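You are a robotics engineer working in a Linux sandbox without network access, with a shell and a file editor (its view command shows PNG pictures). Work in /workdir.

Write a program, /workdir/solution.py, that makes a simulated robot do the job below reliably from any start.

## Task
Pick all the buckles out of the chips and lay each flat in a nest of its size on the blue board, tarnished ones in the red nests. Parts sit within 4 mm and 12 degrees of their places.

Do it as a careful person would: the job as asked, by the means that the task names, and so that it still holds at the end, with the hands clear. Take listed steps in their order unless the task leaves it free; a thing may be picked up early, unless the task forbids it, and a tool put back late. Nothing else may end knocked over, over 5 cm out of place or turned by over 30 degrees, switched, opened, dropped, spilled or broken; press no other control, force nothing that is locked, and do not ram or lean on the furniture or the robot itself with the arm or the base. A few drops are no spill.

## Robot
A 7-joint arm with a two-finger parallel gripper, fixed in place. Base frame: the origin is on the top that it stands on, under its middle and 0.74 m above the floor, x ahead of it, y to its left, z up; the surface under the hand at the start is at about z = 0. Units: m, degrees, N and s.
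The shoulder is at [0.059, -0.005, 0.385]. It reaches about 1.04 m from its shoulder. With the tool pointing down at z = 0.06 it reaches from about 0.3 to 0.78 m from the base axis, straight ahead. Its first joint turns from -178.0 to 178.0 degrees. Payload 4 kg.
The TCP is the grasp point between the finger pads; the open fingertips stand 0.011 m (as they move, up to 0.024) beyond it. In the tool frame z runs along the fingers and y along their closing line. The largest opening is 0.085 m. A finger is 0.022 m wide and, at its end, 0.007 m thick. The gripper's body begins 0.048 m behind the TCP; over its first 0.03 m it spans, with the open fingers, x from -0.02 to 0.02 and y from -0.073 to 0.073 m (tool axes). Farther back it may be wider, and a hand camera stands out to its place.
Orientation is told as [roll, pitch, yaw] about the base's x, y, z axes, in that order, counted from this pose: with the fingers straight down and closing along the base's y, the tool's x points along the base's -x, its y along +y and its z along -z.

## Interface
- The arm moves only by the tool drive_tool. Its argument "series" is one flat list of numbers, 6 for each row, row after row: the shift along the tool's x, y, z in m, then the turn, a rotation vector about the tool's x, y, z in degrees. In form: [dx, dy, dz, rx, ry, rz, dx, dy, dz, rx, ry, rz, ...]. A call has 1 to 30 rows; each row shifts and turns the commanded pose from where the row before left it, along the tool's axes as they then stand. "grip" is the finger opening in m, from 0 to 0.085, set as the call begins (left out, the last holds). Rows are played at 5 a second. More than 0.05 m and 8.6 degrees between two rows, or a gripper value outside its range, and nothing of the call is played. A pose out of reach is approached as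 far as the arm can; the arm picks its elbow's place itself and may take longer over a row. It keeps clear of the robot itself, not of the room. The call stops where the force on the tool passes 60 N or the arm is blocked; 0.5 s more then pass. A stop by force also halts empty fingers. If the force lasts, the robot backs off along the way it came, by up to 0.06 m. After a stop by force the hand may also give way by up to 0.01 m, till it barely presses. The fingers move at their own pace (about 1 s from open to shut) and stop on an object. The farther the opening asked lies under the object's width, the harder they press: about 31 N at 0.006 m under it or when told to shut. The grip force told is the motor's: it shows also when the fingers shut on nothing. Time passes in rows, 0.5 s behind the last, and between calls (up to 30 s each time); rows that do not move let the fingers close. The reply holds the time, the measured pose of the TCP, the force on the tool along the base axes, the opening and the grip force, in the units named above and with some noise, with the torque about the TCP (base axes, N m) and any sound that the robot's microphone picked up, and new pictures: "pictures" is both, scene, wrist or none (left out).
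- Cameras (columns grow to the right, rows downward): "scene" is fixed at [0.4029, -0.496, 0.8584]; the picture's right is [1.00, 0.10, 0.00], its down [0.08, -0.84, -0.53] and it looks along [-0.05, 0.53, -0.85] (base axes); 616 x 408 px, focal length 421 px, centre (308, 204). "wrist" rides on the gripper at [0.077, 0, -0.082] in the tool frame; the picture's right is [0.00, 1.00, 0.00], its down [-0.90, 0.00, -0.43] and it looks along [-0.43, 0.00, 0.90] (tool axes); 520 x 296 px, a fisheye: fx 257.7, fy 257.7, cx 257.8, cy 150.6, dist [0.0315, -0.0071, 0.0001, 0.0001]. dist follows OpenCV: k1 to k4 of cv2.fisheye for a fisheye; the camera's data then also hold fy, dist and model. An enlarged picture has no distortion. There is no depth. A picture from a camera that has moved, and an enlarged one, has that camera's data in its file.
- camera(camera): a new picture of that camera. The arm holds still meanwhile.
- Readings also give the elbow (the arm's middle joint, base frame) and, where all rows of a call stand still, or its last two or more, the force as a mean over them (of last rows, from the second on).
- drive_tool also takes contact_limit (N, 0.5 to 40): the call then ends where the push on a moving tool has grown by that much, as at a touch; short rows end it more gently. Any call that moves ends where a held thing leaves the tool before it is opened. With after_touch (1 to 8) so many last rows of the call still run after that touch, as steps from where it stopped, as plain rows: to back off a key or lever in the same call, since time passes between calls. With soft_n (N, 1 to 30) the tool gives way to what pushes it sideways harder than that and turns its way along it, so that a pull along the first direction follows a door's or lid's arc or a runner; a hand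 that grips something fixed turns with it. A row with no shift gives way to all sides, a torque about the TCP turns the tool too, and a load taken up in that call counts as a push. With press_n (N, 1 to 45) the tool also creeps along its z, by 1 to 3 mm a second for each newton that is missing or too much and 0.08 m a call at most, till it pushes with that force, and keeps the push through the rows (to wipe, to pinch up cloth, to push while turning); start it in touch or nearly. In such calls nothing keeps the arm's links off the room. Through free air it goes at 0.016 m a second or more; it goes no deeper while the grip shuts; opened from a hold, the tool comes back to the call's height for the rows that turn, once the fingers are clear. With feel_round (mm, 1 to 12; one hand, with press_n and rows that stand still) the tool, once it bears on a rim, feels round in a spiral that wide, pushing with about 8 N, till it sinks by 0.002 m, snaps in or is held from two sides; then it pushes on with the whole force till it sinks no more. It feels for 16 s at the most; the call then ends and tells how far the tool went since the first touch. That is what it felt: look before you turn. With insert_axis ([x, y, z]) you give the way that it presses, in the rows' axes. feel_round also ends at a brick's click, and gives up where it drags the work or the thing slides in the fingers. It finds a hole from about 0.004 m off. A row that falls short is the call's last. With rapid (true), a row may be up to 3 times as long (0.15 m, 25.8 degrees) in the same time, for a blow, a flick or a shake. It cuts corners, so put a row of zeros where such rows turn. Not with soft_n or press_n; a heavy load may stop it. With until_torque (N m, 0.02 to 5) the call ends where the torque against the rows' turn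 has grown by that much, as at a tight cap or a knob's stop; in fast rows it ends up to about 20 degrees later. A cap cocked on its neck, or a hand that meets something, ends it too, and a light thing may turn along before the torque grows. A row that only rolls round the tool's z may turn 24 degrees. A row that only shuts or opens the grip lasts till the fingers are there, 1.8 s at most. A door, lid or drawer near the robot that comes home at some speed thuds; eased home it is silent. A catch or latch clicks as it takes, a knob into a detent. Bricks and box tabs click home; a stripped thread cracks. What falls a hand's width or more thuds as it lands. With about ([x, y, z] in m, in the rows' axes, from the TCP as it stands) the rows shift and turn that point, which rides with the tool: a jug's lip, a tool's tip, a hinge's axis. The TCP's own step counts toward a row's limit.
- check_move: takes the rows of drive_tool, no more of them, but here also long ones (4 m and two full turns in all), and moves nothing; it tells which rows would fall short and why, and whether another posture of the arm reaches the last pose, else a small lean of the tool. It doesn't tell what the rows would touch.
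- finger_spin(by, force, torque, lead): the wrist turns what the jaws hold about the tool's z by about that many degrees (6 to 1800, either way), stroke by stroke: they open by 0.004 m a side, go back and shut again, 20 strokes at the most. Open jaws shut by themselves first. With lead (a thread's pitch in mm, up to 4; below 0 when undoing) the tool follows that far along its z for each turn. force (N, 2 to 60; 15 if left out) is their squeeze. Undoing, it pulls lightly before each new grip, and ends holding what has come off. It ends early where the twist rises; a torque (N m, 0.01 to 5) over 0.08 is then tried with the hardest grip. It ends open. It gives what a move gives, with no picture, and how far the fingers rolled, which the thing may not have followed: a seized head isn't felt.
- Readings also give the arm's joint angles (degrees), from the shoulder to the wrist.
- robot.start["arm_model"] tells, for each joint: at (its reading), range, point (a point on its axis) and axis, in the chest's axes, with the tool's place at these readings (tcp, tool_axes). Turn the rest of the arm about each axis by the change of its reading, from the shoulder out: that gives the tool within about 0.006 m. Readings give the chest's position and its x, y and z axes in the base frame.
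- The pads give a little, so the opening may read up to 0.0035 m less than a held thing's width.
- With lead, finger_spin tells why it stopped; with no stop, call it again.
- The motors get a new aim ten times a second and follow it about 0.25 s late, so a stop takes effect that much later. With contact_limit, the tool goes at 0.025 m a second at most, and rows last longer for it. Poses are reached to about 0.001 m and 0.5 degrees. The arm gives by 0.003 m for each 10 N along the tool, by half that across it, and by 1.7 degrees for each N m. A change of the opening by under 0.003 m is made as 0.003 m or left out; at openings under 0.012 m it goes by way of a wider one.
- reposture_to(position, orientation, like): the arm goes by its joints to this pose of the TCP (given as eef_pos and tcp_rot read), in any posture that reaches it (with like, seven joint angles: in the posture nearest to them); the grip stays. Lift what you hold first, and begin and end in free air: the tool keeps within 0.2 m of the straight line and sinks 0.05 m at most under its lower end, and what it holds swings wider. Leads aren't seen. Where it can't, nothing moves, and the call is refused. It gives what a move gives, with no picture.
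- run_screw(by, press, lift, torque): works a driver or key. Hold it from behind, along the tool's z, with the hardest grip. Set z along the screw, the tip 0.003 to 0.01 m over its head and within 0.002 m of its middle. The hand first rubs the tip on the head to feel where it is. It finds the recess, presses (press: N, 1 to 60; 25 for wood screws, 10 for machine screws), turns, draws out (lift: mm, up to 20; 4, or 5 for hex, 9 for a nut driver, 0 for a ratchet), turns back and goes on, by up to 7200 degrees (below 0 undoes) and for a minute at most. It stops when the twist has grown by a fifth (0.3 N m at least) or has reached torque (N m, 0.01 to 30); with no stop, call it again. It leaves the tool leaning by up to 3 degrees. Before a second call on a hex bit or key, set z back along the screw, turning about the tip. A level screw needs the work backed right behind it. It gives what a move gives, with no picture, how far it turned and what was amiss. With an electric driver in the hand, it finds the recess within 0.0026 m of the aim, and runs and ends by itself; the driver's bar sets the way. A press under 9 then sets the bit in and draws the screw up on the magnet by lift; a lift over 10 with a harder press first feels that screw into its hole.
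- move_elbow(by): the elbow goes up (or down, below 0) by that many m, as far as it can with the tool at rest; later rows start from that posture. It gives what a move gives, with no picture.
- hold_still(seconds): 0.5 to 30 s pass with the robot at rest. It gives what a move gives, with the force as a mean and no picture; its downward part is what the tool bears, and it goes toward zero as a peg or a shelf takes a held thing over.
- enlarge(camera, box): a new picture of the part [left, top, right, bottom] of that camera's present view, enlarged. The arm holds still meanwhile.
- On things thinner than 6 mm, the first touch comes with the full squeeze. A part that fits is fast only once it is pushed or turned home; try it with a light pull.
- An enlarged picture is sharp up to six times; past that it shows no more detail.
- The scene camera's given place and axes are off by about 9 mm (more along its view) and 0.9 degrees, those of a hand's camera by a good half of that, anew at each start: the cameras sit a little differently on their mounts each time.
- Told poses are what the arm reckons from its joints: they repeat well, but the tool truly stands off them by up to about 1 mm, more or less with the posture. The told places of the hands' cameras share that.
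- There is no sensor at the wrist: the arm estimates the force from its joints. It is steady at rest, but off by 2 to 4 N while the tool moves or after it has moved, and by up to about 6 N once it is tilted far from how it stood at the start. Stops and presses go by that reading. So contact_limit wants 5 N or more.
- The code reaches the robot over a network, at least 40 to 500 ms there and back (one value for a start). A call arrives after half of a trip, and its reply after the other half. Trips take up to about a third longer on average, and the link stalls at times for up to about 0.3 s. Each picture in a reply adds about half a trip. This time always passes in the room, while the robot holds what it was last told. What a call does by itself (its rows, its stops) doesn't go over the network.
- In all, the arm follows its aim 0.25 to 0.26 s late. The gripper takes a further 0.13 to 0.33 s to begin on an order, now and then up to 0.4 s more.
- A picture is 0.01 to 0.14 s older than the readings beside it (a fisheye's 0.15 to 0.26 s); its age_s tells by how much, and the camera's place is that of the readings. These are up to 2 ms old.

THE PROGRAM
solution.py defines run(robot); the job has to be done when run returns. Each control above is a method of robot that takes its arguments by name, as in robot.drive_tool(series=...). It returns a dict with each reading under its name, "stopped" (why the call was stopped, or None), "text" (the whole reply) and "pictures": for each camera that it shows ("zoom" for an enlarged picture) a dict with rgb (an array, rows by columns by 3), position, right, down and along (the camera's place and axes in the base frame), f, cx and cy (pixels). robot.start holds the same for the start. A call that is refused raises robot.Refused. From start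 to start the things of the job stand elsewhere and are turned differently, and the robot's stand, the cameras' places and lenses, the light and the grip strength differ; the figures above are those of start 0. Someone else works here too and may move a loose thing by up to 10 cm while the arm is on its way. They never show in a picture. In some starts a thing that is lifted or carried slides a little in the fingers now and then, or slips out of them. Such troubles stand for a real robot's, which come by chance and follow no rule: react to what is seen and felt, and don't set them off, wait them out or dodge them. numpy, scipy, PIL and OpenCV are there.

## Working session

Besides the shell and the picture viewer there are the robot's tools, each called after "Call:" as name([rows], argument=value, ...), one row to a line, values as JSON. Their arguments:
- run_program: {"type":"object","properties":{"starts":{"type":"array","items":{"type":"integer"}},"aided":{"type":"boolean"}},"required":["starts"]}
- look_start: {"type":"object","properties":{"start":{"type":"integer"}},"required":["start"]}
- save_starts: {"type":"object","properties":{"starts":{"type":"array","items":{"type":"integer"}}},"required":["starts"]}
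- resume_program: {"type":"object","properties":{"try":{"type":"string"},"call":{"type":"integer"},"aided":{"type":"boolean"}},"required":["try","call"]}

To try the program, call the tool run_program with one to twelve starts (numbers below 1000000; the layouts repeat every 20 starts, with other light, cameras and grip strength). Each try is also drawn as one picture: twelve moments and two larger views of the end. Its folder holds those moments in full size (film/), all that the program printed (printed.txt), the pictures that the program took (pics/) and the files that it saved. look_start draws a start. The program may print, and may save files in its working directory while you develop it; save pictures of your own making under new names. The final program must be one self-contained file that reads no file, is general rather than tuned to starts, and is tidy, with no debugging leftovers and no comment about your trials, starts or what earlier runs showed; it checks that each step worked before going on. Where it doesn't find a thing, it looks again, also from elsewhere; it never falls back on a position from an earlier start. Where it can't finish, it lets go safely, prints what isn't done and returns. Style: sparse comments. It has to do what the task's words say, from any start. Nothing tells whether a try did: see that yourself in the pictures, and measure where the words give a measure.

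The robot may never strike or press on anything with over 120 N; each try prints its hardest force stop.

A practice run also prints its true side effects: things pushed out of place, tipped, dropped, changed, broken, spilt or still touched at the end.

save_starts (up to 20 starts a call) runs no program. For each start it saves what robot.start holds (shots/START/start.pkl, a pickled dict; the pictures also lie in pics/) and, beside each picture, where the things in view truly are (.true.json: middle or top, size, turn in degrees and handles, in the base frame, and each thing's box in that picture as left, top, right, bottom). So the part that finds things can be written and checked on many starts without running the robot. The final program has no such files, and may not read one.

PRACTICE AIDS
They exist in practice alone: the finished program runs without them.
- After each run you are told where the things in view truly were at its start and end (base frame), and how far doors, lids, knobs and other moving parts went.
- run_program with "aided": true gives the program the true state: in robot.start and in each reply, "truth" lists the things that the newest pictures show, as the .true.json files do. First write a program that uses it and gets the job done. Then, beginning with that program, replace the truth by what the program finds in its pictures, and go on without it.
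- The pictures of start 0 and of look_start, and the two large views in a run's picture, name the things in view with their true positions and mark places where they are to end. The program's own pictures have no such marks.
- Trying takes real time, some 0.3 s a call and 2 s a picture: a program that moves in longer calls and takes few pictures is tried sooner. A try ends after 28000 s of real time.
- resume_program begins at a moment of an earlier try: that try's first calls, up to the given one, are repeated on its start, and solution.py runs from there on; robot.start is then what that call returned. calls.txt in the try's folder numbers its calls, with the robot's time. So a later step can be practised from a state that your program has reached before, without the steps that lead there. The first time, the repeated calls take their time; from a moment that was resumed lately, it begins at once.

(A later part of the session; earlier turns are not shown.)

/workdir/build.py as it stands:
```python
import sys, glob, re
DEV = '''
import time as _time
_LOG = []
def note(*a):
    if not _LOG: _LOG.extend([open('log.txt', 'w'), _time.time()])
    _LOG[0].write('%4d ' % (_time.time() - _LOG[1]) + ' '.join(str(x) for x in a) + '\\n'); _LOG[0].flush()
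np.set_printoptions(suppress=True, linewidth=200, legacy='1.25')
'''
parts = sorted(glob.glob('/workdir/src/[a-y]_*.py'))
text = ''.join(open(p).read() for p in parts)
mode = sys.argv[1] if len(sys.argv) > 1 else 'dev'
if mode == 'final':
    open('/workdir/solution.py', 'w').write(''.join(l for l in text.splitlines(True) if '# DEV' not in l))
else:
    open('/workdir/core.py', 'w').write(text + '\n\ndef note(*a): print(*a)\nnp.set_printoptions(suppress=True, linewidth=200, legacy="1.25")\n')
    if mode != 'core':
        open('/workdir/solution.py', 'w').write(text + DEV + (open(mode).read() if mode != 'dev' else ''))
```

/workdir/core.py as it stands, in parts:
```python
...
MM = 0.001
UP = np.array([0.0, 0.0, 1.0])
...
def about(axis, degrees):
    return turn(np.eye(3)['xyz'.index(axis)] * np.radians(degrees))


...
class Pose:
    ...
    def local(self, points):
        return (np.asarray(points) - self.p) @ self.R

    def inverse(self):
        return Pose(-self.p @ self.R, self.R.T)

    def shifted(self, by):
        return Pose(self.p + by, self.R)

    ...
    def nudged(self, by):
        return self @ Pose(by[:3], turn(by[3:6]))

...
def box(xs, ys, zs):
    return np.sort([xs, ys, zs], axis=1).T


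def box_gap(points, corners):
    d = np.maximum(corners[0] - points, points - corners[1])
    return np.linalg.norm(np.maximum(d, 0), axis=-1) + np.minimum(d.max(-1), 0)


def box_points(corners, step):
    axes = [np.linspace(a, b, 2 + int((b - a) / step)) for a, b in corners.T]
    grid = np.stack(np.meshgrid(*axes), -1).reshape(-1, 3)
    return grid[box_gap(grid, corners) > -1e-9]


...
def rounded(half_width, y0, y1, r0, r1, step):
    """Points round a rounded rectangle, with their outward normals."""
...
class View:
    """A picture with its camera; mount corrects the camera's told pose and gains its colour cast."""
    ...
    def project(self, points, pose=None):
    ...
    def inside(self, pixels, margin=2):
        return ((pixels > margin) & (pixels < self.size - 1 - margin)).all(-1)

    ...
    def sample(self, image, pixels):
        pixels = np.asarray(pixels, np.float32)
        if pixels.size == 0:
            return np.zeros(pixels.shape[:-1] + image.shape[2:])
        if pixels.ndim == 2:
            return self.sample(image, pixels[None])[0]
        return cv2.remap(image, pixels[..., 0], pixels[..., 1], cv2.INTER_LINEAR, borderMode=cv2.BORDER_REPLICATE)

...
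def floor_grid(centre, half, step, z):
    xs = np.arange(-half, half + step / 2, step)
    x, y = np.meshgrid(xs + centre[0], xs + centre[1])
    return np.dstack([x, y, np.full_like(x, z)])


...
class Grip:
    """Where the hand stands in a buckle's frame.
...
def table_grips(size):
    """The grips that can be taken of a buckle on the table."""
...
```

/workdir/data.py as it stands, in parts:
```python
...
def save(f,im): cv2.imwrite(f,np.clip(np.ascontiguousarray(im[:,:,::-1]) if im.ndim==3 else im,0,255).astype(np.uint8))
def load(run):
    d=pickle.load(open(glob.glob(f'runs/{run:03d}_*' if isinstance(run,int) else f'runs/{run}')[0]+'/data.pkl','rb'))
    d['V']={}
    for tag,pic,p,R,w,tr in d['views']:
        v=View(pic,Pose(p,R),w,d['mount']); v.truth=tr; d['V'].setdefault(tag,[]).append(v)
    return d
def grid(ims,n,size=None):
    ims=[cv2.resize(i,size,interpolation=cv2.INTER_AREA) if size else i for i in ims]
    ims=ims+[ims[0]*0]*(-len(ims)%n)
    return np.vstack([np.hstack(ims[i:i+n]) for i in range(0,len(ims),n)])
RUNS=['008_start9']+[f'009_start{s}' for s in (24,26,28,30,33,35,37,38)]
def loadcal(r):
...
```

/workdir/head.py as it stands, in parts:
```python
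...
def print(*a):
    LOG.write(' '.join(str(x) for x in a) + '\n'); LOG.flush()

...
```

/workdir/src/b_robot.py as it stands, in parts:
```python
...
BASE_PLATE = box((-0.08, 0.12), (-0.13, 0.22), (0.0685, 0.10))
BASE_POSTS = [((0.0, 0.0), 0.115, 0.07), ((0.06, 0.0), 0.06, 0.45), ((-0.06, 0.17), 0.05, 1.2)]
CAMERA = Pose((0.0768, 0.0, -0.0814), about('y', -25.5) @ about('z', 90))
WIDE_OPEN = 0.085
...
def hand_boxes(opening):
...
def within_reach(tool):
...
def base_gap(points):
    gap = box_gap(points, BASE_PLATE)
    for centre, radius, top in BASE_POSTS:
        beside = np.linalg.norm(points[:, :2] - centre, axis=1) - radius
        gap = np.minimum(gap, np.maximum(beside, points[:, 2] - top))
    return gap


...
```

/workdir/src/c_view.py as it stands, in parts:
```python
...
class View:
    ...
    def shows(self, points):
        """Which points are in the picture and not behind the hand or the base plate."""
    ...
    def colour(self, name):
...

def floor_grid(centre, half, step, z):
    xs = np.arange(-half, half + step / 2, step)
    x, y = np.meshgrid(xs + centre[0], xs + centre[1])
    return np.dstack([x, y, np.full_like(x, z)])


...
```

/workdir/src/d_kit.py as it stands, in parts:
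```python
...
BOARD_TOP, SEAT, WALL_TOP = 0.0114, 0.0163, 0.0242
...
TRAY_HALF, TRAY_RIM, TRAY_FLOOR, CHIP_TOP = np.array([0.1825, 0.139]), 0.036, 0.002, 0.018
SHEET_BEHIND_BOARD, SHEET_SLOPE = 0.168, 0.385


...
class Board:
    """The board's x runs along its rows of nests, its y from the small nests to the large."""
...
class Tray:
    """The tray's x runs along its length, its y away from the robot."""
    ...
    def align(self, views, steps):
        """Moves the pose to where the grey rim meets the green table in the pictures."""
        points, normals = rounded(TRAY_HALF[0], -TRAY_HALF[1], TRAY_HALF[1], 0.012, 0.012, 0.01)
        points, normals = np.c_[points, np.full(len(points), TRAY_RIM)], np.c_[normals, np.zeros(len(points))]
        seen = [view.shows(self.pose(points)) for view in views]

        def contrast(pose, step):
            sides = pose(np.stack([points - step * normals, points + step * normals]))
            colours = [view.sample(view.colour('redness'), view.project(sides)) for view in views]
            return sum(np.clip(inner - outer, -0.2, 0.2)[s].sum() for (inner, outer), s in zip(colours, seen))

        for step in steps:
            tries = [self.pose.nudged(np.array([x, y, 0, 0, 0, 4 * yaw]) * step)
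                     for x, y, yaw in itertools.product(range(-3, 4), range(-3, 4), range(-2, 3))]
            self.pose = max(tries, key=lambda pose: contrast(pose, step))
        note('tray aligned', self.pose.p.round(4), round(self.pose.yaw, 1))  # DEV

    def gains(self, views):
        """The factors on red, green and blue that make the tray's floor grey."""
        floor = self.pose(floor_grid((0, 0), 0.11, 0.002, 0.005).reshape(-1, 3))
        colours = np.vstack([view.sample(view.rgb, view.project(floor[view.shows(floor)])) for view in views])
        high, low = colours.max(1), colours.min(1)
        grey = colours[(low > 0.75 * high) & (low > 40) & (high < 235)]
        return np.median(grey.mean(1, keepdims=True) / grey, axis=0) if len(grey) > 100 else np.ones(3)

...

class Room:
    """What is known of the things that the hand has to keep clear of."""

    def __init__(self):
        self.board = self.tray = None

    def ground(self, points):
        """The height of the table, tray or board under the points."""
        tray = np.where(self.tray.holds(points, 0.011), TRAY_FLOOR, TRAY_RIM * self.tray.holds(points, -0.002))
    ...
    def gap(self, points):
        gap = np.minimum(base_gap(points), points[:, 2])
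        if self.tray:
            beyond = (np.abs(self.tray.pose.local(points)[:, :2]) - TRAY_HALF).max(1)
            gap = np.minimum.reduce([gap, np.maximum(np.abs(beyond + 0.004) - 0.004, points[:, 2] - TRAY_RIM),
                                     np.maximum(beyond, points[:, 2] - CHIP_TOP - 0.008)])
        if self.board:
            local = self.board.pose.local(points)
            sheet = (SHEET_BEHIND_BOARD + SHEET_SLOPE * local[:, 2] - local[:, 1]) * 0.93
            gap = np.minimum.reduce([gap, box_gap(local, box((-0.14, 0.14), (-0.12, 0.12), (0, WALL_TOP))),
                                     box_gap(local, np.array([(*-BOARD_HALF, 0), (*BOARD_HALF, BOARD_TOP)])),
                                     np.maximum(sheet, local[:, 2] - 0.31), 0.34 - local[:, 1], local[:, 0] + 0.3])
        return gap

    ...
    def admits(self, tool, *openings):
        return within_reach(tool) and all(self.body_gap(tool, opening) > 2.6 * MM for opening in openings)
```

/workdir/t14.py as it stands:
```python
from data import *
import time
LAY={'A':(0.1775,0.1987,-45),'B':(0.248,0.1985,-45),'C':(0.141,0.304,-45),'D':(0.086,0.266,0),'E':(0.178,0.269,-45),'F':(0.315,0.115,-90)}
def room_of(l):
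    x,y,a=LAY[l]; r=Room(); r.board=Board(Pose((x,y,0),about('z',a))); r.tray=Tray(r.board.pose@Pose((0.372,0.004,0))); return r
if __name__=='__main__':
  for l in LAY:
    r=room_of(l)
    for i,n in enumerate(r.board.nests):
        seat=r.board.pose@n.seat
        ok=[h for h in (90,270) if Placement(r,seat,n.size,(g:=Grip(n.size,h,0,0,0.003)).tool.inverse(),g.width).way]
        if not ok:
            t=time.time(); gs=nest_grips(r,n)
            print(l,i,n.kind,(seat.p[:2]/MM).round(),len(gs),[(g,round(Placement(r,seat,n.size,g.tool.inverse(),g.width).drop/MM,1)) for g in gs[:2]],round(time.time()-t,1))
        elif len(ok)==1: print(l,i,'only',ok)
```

View /workdir/v/a.png

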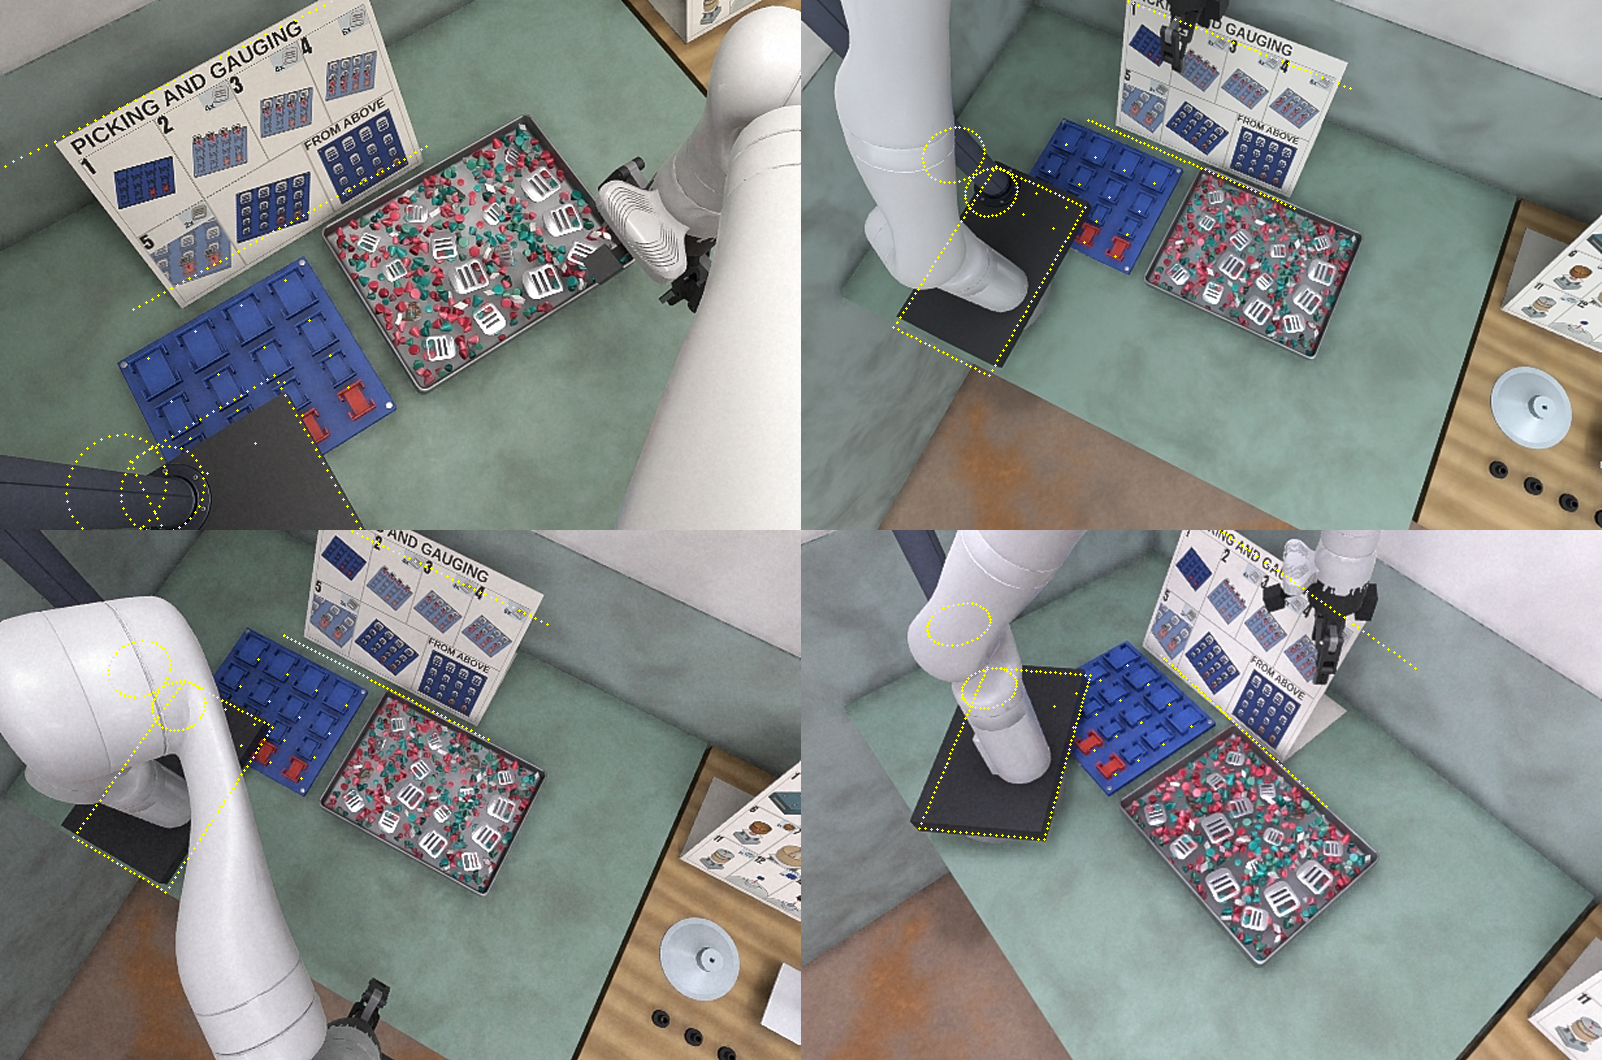

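```bash
cd /workdir && cat > t17.py <<'E'
from t14 import *
import json
from PIL import Image
def pic(f):
    j=json.load(open(f+'.json')); j['rgb']=np.array(Image.open(f+'.png').convert('RGB')); return j
# sheet plane rectified, from calibrated wide views and from all scene pictures
def rect(v,b):
    x,z=np.meshgrid(np.arange(-0.15,0.45,0.002),np.arange(0.36,-0.03,-0.002))
    P=b(np.dstack([x,0.168+0.385*z,z])); px=v.project(P)
    im=(v.sample(v.rgb,px)*v.inside(px)[...,None]).astype(np.uint8).copy()
    for xx in (-0.05,0.40): cv2.line(im,(int((xx+0.15)/0.002),0),(int((xx+0.15)/0.002),200),(255,0,0),1)
    for zz in (0,0.31): cv2.line(im,(0,int((0.36-zz)/0.002)),(300,int((0.36-zz)/0.002)),(255,0,0),1)
    return im
ims=[]
for r in RUNS[:5]:
    d=loadcal(r); ims.append(rect(d['V']['wide'][2],Pose(*d['board'])))
L={0:'A',9:'A',17:'A',3:'D',6:'D',16:'D',2:'C',13:'C',4:'E',5:'E',7:'E',14:'E',15:'F'}
for s in range(20):
    ims.append(rect(View(pic(f'shots/{s}/pics/000_scene')),room_of(L.get(s,'B')).board.pose))
top=grid(ims,5)
v=View(pic('runs/009_start26/pics/000_scene'))
g=floor_grid((0,0.15),0.15,0.0006,0.10); im=v.sample(v.rgb*2,v.project(g)).clip(0,255).astype(np.uint8).copy()
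for c,rr in (((-0.06,0.17),0.05),((-0.05,0.16),0.03)): cv2.circle(im,(int((c[0]+0.15)/0.0006),int((c[1])/0.0006)),int(rr/0.0006),(255,255,0),1)
cv2.rectangle(im,(int(0.07/0.0006),-5),(int(0.27/0.0006),int(0.22/0.0006)),(255,255,0),1)
save('v/b.png',im); save('v/a.png',top)
E
python3 t17.py
```

```text
(no output)
```

View /workdir/v/a.png

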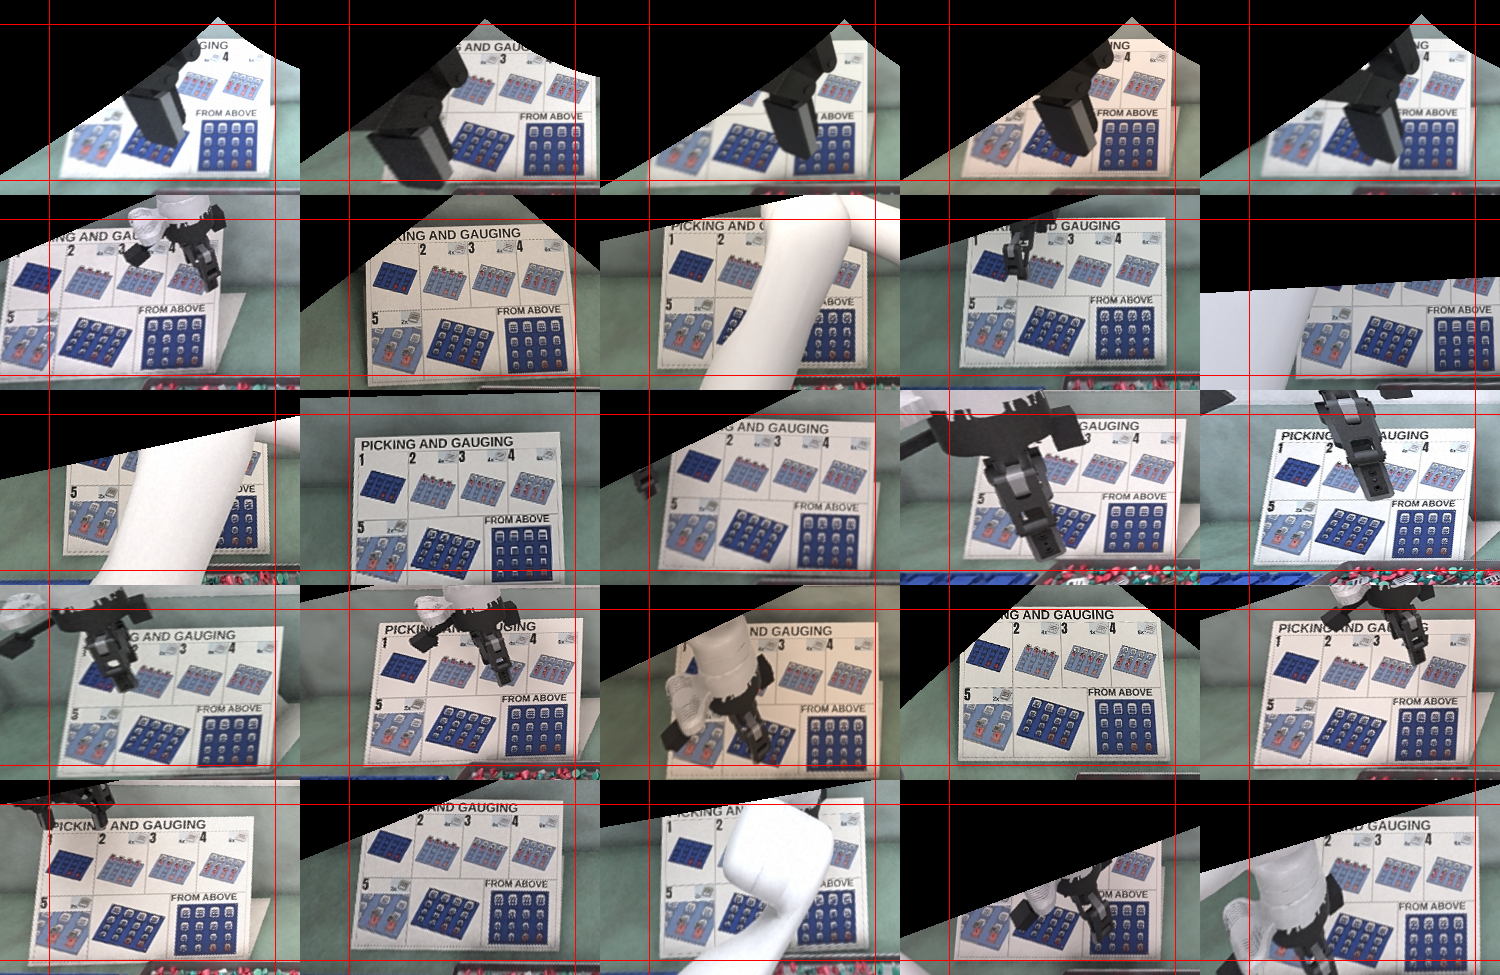

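View /workdir/v/b.png

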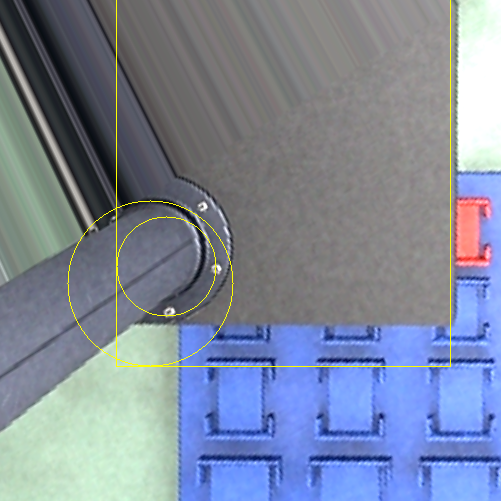

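```bash
cd /workdir && python3 - <<'E'
p='src/b_robot.py'; s=open(p).read()
s=s.replace("((-0.06, 0.17), 0.05, 1.2)]","((-0.058, 0.175), 0.034, 1.2),\n              ((-0.058, 0.175), 0.045, 0.108)]")
open(p,'w').write(s)
p='src/c_view.py'; s=open(p).read()
s=s.replace('''def floor_grid(''','''def best_outline(poses, points, inward, views):
    """The pose at which a grey or white thing's outline parts it best from the green table."""
    total = np.zeros(len(poses))
    for view in views:
        seen = view.shows(poses[len(poses) // 2](points))
        for side in (1, -1):
            places = np.stack([pose(points[seen] + side * inward[seen]) for pose in poses])
            total += side * np.clip(view.sample(view.colour('redness'), view.project(places)), -0.2, 0.02).sum(1)
    return poses[int(total.argmax())]


def floor_grid(''')
open(p,'w').write(s)
p='src/d_kit.py'; s=open(p).read()
i=s.index('        """Moves the pose to where the grey rim'); j=s.index("        note('tray aligned'")
s=s[:i]+'''        points, normals = rounded(TRAY_HALF[0], -TRAY_HALF[1], TRAY_HALF[1], 0.012, 0.012, 0.01)
        points, normals = np.c_[points, np.full(len(points), TRAY_RIM)], np.c_[normals, np.zeros(len(points))]
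        for step in steps:
            tries = [self.pose.nudged(np.array([x, y, 0, 0, 0, 4 * yaw]) * step)
                     for x, y, yaw in itertools.product(range(-3, 4), range(-3, 4), range(-2, 3))]
            self.pose = best_outline(tries, points, -step * normals, views)
'''+s[j:]
s=s.replace("SHEET_BEHIND_BOARD, SHEET_SLOPE = 0.168, 0.385\n","")
s=s.replace('''class Room:''','''class Sheet:
    """The leaning card behind the board; its frame lies at the middle of its lower edge, z up its face."""

    def __init__(self, board):
        self.foot = board.pose @ Pose((0.14, 0.168, 0))
        self.half = 0.33

    @property
    def pose(self):
        return self.foot @ Pose(R=about('x', -21))

    def align(self, views):
        self.half = 0.212
        lean = about('x', -21)
        lower = [((x, 0, 0), (0, 0, 1)) for x in np.linspace(-0.2, 0.2, 40)]
        sides = [((s * self.half, 0, z), (-s, 0, 0)) for s in (-1, 1) for z in np.linspace(0.01, 0.16, 20)]
        points, inward = (np.array(part) @ lean.T for part in zip(*lower, *sides))
        for step, count in ((0.005, 22), (0.002, 5)):
            tries = [self.foot.nudged(np.array([x, y, 0, 0, 0, 5 * yaw]) * step)
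                     for x, y, yaw in itertools.product(range(-count, count + 1), range(-5, 6), range(-3, 4))]
            self.foot = best_outline(tries, points, 0.004 * inward, views)

    def gap(self, points):
        x, y, z = self.pose.local(points).T
        outside = np.array([abs(x) - self.half, -y, z - 0.305])
        return np.linalg.norm(np.maximum(outside, 0), axis=0) + np.minimum(outside.max(0), 0)


class Room:''')
s=s.replace("self.board = self.tray = None","self.board = self.tray = self.sheet = None")
s=s.replace('''            sheet = (SHEET_BEHIND_BOARD + SHEET_SLOPE * local[:, 2] - local[:, 1]) * 0.93
''','')
s=s.replace("np.maximum(sheet, local[:, 2] - 0.31), 0.34","self.sheet.gap(points), 0.34")
open(p,'w').write(s)
p='t14.py'; s=open(p).read()
s=s.replace("0.004,0))); return r","0.004,0))); r.sheet=Sheet(r.board); r.sheet.half=0.212; r.sheet.foot=r.board.pose@Pose((left+0.212,0.165,0)); return r").replace("def room_of(l):","def room_of(l,left=-0.05):")
open(p,'w').write(s)
E
python3 build.py core; cat > t18.py <<'E'
from t14 import *
import time
for r in RUNS:
    d=loadcal(r); t=Tray(Pose(*d['tray'])); g=t.gains(d['V']['wide'])
    for v in d['V']['wide']: v.rgb=(v.rgb*g).astype(np.float32); v.cache={}
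    b=Board(Pose(*d['board'])); s=Sheet(b); t0=time.time(); s.align(d['V']['wide']); f=b.pose.inverse()@s.foot
    p0=t.pose; t.pose=t.pose.nudged([0.006,-0.005,0,0,0,0.02]); t.align(d['V']['wide'],(0.005,0.002))
    print(r,'left',round(f.p[0]-0.212,3),round(f.p[1],3),round(f.yaw,1),round(time.time()-t0,1), 'tray was',p0.p.round(4),round(p0.yaw,1))
for l,idx,left in (('A',(0,1,2,5),-0.15),('C',(2,),-0.05),('E',(1,2),-0.05),('D',(0,1,2,4),-0.05)):
    r=room_of(l,left)
    for i in idx:
        n=r.board.nests[i]; res=[]
        for g in table_grips('small'):
            if g.lean<40: continue
            for dirn in (90,45,0,135):
              hd=about('z',g.heading)[:,0]
              if hd@about('z',dirn)[:,0]<0.6: continue
              for short in (0,2,4,7,10,14,18,24,30,36):
                seat=r.board.pose@n.seat.shifted(short*MM*about('z',dirn)[:,0])
                tool=(seat@g.tool).shifted((WALL_TOP-SEAT+0.001)*UP)
                if r.admits(tool,g.width,g.width+0.005):
                    res.append((short,dirn,round(g.heading),g.lean,round(g.along/MM))); break
        best={}
        for x in sorted(res): best.setdefault(x[2],x)
        print(l,i,list(best.values()))
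E
python3 t18.py
```

```text
tray aligned [ 0.4433 -0.0586  0.    ] -45.0
008_start9 left -0.032 0.171 -0.0 0.6 tray was [ 0.438 -0.07   0.   ] -45.0
tray aligned [0.4419 0.0116 0.    ] -44.8
009_start24 left 0.018 0.165 0.6 0.4 tray was [0.4469 0.0141 0.    ] -42.7
tray aligned [0.4571 0.2709 0.    ] 0.2
009_start26 left -0.034 0.161 2.0 0.4 tray was [0.4542 0.271  0.    ] 0.7
tray aligned [ 0.5138 -0.06    0.    ] -45.0
009_start28 left -0.032 0.173 -0.0 0.4 tray was [ 0.5154 -0.0612  0.    ] -44.3
tray aligned [ 0.5139 -0.0601  0.    ] -45.2
009_start30 left -0.097 0.173 -0.0 0.4 tray was [ 0.5154 -0.0644  0.    ] -47.3
tray aligned [0.4075 0.0456 0.    ] -44.8
009_start33 left -0.029 0.171 -0.0 0.4 tray was [0.4104 0.0427 0.    ] -47.1
tray aligned [ 0.3216 -0.2534  0.    ] -90.0
009_start35 left -0.052 0.161 2.9 0.4 tray was [ 0.3237 -0.2525  0.    ] -90.2
tray aligned [ 0.4435 -0.0587  0.    ] -45.2
009_start37 left -0.025 0.161 2.0 0.4 tray was [ 0.4444 -0.0594  0.    ] -45.9
tray aligned [ 0.515  -0.0594  0.    ] -45.5
009_start38 left -0.037 0.173 0.0 0.4 tray was [ 0.5144 -0.0587  0.    ] -44.3
A 0 [(30, 135, 90, 50, 10)]
A 1 [(24, 45, 35, 59, 0)]
A 2 [(0, 0, 35, 57, 0), (2, 45, 90, 50, 10)]
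A 5 [(0, 0, 35, 57, 0), (2, 45, 90, 45, 10)]
C 2 [(0, 45, 90, 45, 10), (0, 135, 145, 57, 0), (7, 45, 35, 59, 0)]
E 1 [(0, 45, 90, 50, 10), (24, 45, 35, 59, 0)]
E 2 [(0, 0, 35, 57, 0), (0, 45, 90, 45, 8), (30, 135, 145, 59, 0)]
D 0 []
D 1 [(36, 90, 90, 40, 10)]
D 2 [(2, 0, -35, 67, 0), (4, 0, 35, 59, 0), (36, 90, 90, 40, 10)]
D 4 [(0, 45, 90, 62, 8)]
```

```bash
cd /workdir && cat > why.py <<'E'
from t14 import *
NAMES=['f','f','link','link','knuckle','body','flange','camera','bracket','plug']
def why(r,tool,w):
    out=[]
    parts=[(n,box_points(b,0.004),0) for n,b in zip(NAMES,hand_boxes(w))]+[('wrist',np.array([(0,0,z) for z in np.arange(-0.19,-0.33,-0.02)]),0.05)]
    for n,p,rad in parts:
        P=tool(p); L=r.board.pose.local(P)
        g={'plate':box_gap(P,BASE_PLATE).min(),'base':base_gap(P).min(),'sheet':r.sheet.gap(P).min(),'wall':np.minimum(0.34-L[:,1],L[:,0]+0.3).min()}
        if n!='f': g['board']=box_gap(L,box((-0.14,0.14),(-0.12,0.12),(0,WALL_TOP))).min(); g['any']=r.gap(P).min()
        k=min(g,key=g.get)
        if g[k]-rad<0.004: out.append(f'{n}/{k} {1000*(g[k]-rad):.1f}')
    return ('' if within_reach(tool) else 'REACH ')+', '.join(sorted(set(out)))
if __name__=='__main__':
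  for l,i,left,hd in (('D',0,-0.05,90),('D',1,-0.05,90),('D',2,-0.05,0),('A',0,-0.15,90),('A',0,-0.15,145),('A',1,-0.15,90),('A',1,-0.15,35)):
    r=room_of(l,left); n=r.board.nests[i]
    for lean in (50,58,64):
        for short in (0,12,24):
            g=Grip('small',hd,lean,0.008 if hd%90==0 else 0,0.0017)
            tool=(r.board.pose@n.seat.shifted(short*MM*about('z',hd)[:,0])@g.tool).shifted((WALL_TOP-SEAT+0.001)*UP)
            print(l,i,hd,lean,short,why(r,tool,g.width+0.004))
E
python3 why.py
```

```text
D 0 90 50 0 body/base 2.6, camera/base -13.6, f/base -32.8, f/plate 1.5, knuckle/plate -12.2, link/base -27.9, link/plate -11.9
D 0 90 50 12 camera/base -7.8, f/base -32.4, f/plate 1.5, knuckle/plate -0.2, link/base -15.9, link/plate -6.7
D 0 90 50 24 camera/base 1.3, f/base -25.5, f/plate 1.5, link/base -3.9, link/plate -0.8
D 0 90 58 0 camera/base -2.4, f/base -32.8, knuckle/plate -4.1, link/base -22.1, link/plate -5.4
D 0 90 58 12 f/base -31.5, link/base -10.1, link/plate -1.2
D 0 90 58 24 f/base -23.5, link/base 1.9, link/plate 3.5
D 0 90 64 0 f/base -32.8, knuckle/plate 1.6, link/base -18.0, link/plate -1.9
D 0 90 64 12 f/base -30.6, link/base -6.0, link/plate 1.9
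D 0 90 64 24 f/base -21.8
D 1 90 50 0 body/plate 2.8, f/plate 1.5, knuckle/plate -12.2, link/plate -11.9
D 1 90 50 12 f/plate 1.5, knuckle/plate -0.2, link/plate -6.7
D 1 90 50 24 f/plate 1.5, link/plate -0.8
D 1 90 58 0 knuckle/plate -4.1, link/plate -5.4, wrist/sheet -10.9
D 1 90 58 12 link/plate -1.2, wrist/sheet -22.1
D 1 90 58 24 link/plate 3.5, wrist/sheet -33.3
D 1 90 64 0 knuckle/plate 1.6, link/plate -1.9, wrist/sheet -40.0
D 1 90 64 12 link/plate 1.9, wrist/sheet -51.2
D 1 90 64 24 wrist/sheet -62.4
D 2 0 50 0 
D 2 0 50 12 
D 2 0 50 24 
D 2 0 58 0 
D 2 0 58 12 
D 2 0 58 24 
D 2 0 64 0 
D 2 0 64 12 
D 2 0 64 24 plug/any 2.9
A 0 90 50 0 body/plate -7.1, f/plate 1.5, knuckle/plate -14.5, link/plate -11.7
A 0 90 50 12 body/plate -2.0, f/plate 1.5, knuckle/plate -14.0, link/plate -6.8
A 0 90 50 24 knuckle/plate -5.9, link/plate -1.7
A 0 90 58 0 body/plate -5.2, knuckle/plate -14.9, link/plate -6.4, wrist/sheet -10.9
A 0 90 58 12 knuckle/plate -8.6, link/plate -2.7, wrist/sheet -22.1
A 0 90 58 24 knuckle/plate -0.1, link/plate 1.3, wrist/sheet -33.3
A 0 90 64 0 body/plate -0.4, knuckle/plate -10.5, link/plate -2.8, wrist/sheet -40.0
A 0 90 64 12 knuckle/plate -4.6, link/plate 0.6, wrist/sheet -51.2
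A 0 90 64 24 wrist/sheet -62.4
A 0 145 50 0 f/plate 1.4, link/plate -1.7, wrist/wall -74.5
A 0 145 50 12 wrist/wall -84.3
A 0 145 50 24 wrist/wall -94.1
A 0 145 58 0 link/plate 2.7, wrist/wall -99.2
A 0 145 58 12 wrist/wall -109.1
A 0 145 58 24 wrist/wall -118.9
A 0 145 64 0 wrist/wall -114.7
A 0 145 64 12 wrist/wall -124.6
A 0 145 64 24 wrist/wall -134.4
A 1 90 50 0 body/plate -6.1, f/plate 1.5, knuckle/plate -14.5, link/plate -14.5, link/plate -4.2
A 1 90 50 12 body/plate -1.2, f/plate 1.5, f/plate 2.3, knuckle/plate -13.4, link/plate -12.5, link/plate 0.9
A 1 90 50 24 f/plate 1.5, knuckle/plate -4.9, link/plate -8.4
A 1 90 58 0 body/plate -4.3, knuckle/plate -14.0, link/plate -0.1, link/plate -11.7, wrist/sheet -10.9
A 1 90 58 12 knuckle/plate -7.6, link/plate -7.5, wrist/sheet -22.1
A 1 90 58 24 knuckle/plate 0.8, link/plate -3.4, wrist/sheet -33.3
A 1 90 64 0 body/plate 0.6, knuckle/plate -9.9, link/plate -7.1, link/plate 3.4, wrist/sheet -40.0
A 1 90 64 12 knuckle/plate -3.6, link/plate -3.6, wrist/sheet -51.2
A 1 90 64 24 link/plate -0.2, wrist/sheet -62.4
A 1 35 50 0 body/plate -1.8, f/plate 1.4, knuckle/plate -14.7, link/plate -12.4, link/plate -7.4
A 1 35 50 12 f/plate 1.4, knuckle/plate -7.0, link/plate -1.7, link/plate -6.6
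A 1 35 50 24 f/plate 1.4, link/plate -1.7
A 1 35 58 0 f/plate 3.9, knuckle/plate -10.9, link/plate -3.2, link/plate -7.2
A 1 35 58 12 f/plate 3.9, knuckle/plate 0.9, link/plate -2.6, link/plate 2.0
A 1 35 58 24 link/plate 2.9
A 1 35 64 0 knuckle/plate -5.4, link/plate -3.1, link/plate 0.9
A 1 35 64 12 link/plate 1.6
A 1 35 64 24 
```

```bash
cd /workdir && python3 - <<'E'
p='src/b_robot.py'; s=open(p).read()
i=s.index('BASE_POSTS ='); j=s.index('CAMERA =')
s=s[:i]+'''BASE_POSTS = [((0.0, 0.0), 0.115, 0.0, 0.07), ((0.06, 0.0), 0.06, 0.1, 0.45),
              ((-0.058, 0.175), 0.034, 0.1, 1.2), ((-0.058, 0.175), 0.045, 0.1, 0.108)]
'''+s[j:]
s=s.replace("for centre, radius, top in BASE_POSTS","for centre, radius, bottom, top in BASE_POSTS").replace("np.maximum(beside, points[:, 2] - top))","np.maximum.reduce([beside, bottom - points[:, 2], points[:, 2] - top]))")
open(p,'w').write(s)
E
python3 build.py core; cat > t19.py <<'E'
from t14 import *
import json
from PIL import Image
def pic(f):
    j=json.load(open(f+'.json')); j['rgb']=np.array(Image.open(f+'.png').convert('RGB')); return j
L={0:'A',9:'A',17:'A',3:'D',6:'D',16:'D',2:'C',13:'C',4:'E',5:'E',7:'E',14:'E',15:'F'}
ims=[]
for s in (0,9,17,3,6,16):
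    v=View(pic(f'shots/{s}/pics/000_scene')); b=room_of(L.get(s,'B')).board.pose
    x,y=np.meshgrid(np.arange(-0.7,0.3,0.002),np.arange(0.55,-0.45,-0.002))
    px=v.project(b(np.dstack([x,y,0*x]))); im=(v.sample(v.rgb,px)*v.inside(px)[...,None]).astype(np.uint8).copy()
    for xx in (-0.5,-0.4,-0.3): cv2.line(im,(int((xx+0.7)/0.002),0),(int((xx+0.7)/0.002),500),(255,0,0),1)
    for yy in (0.34,0.44): cv2.line(im,(0,int((0.55-yy)/0.002)),(500,int((0.55-yy)/0.002)),(255,0,0),1)
    ims.append(im)
save('v/a.png',grid(ims,3))
E
python3 t19.py
```

```text
(no output)
```

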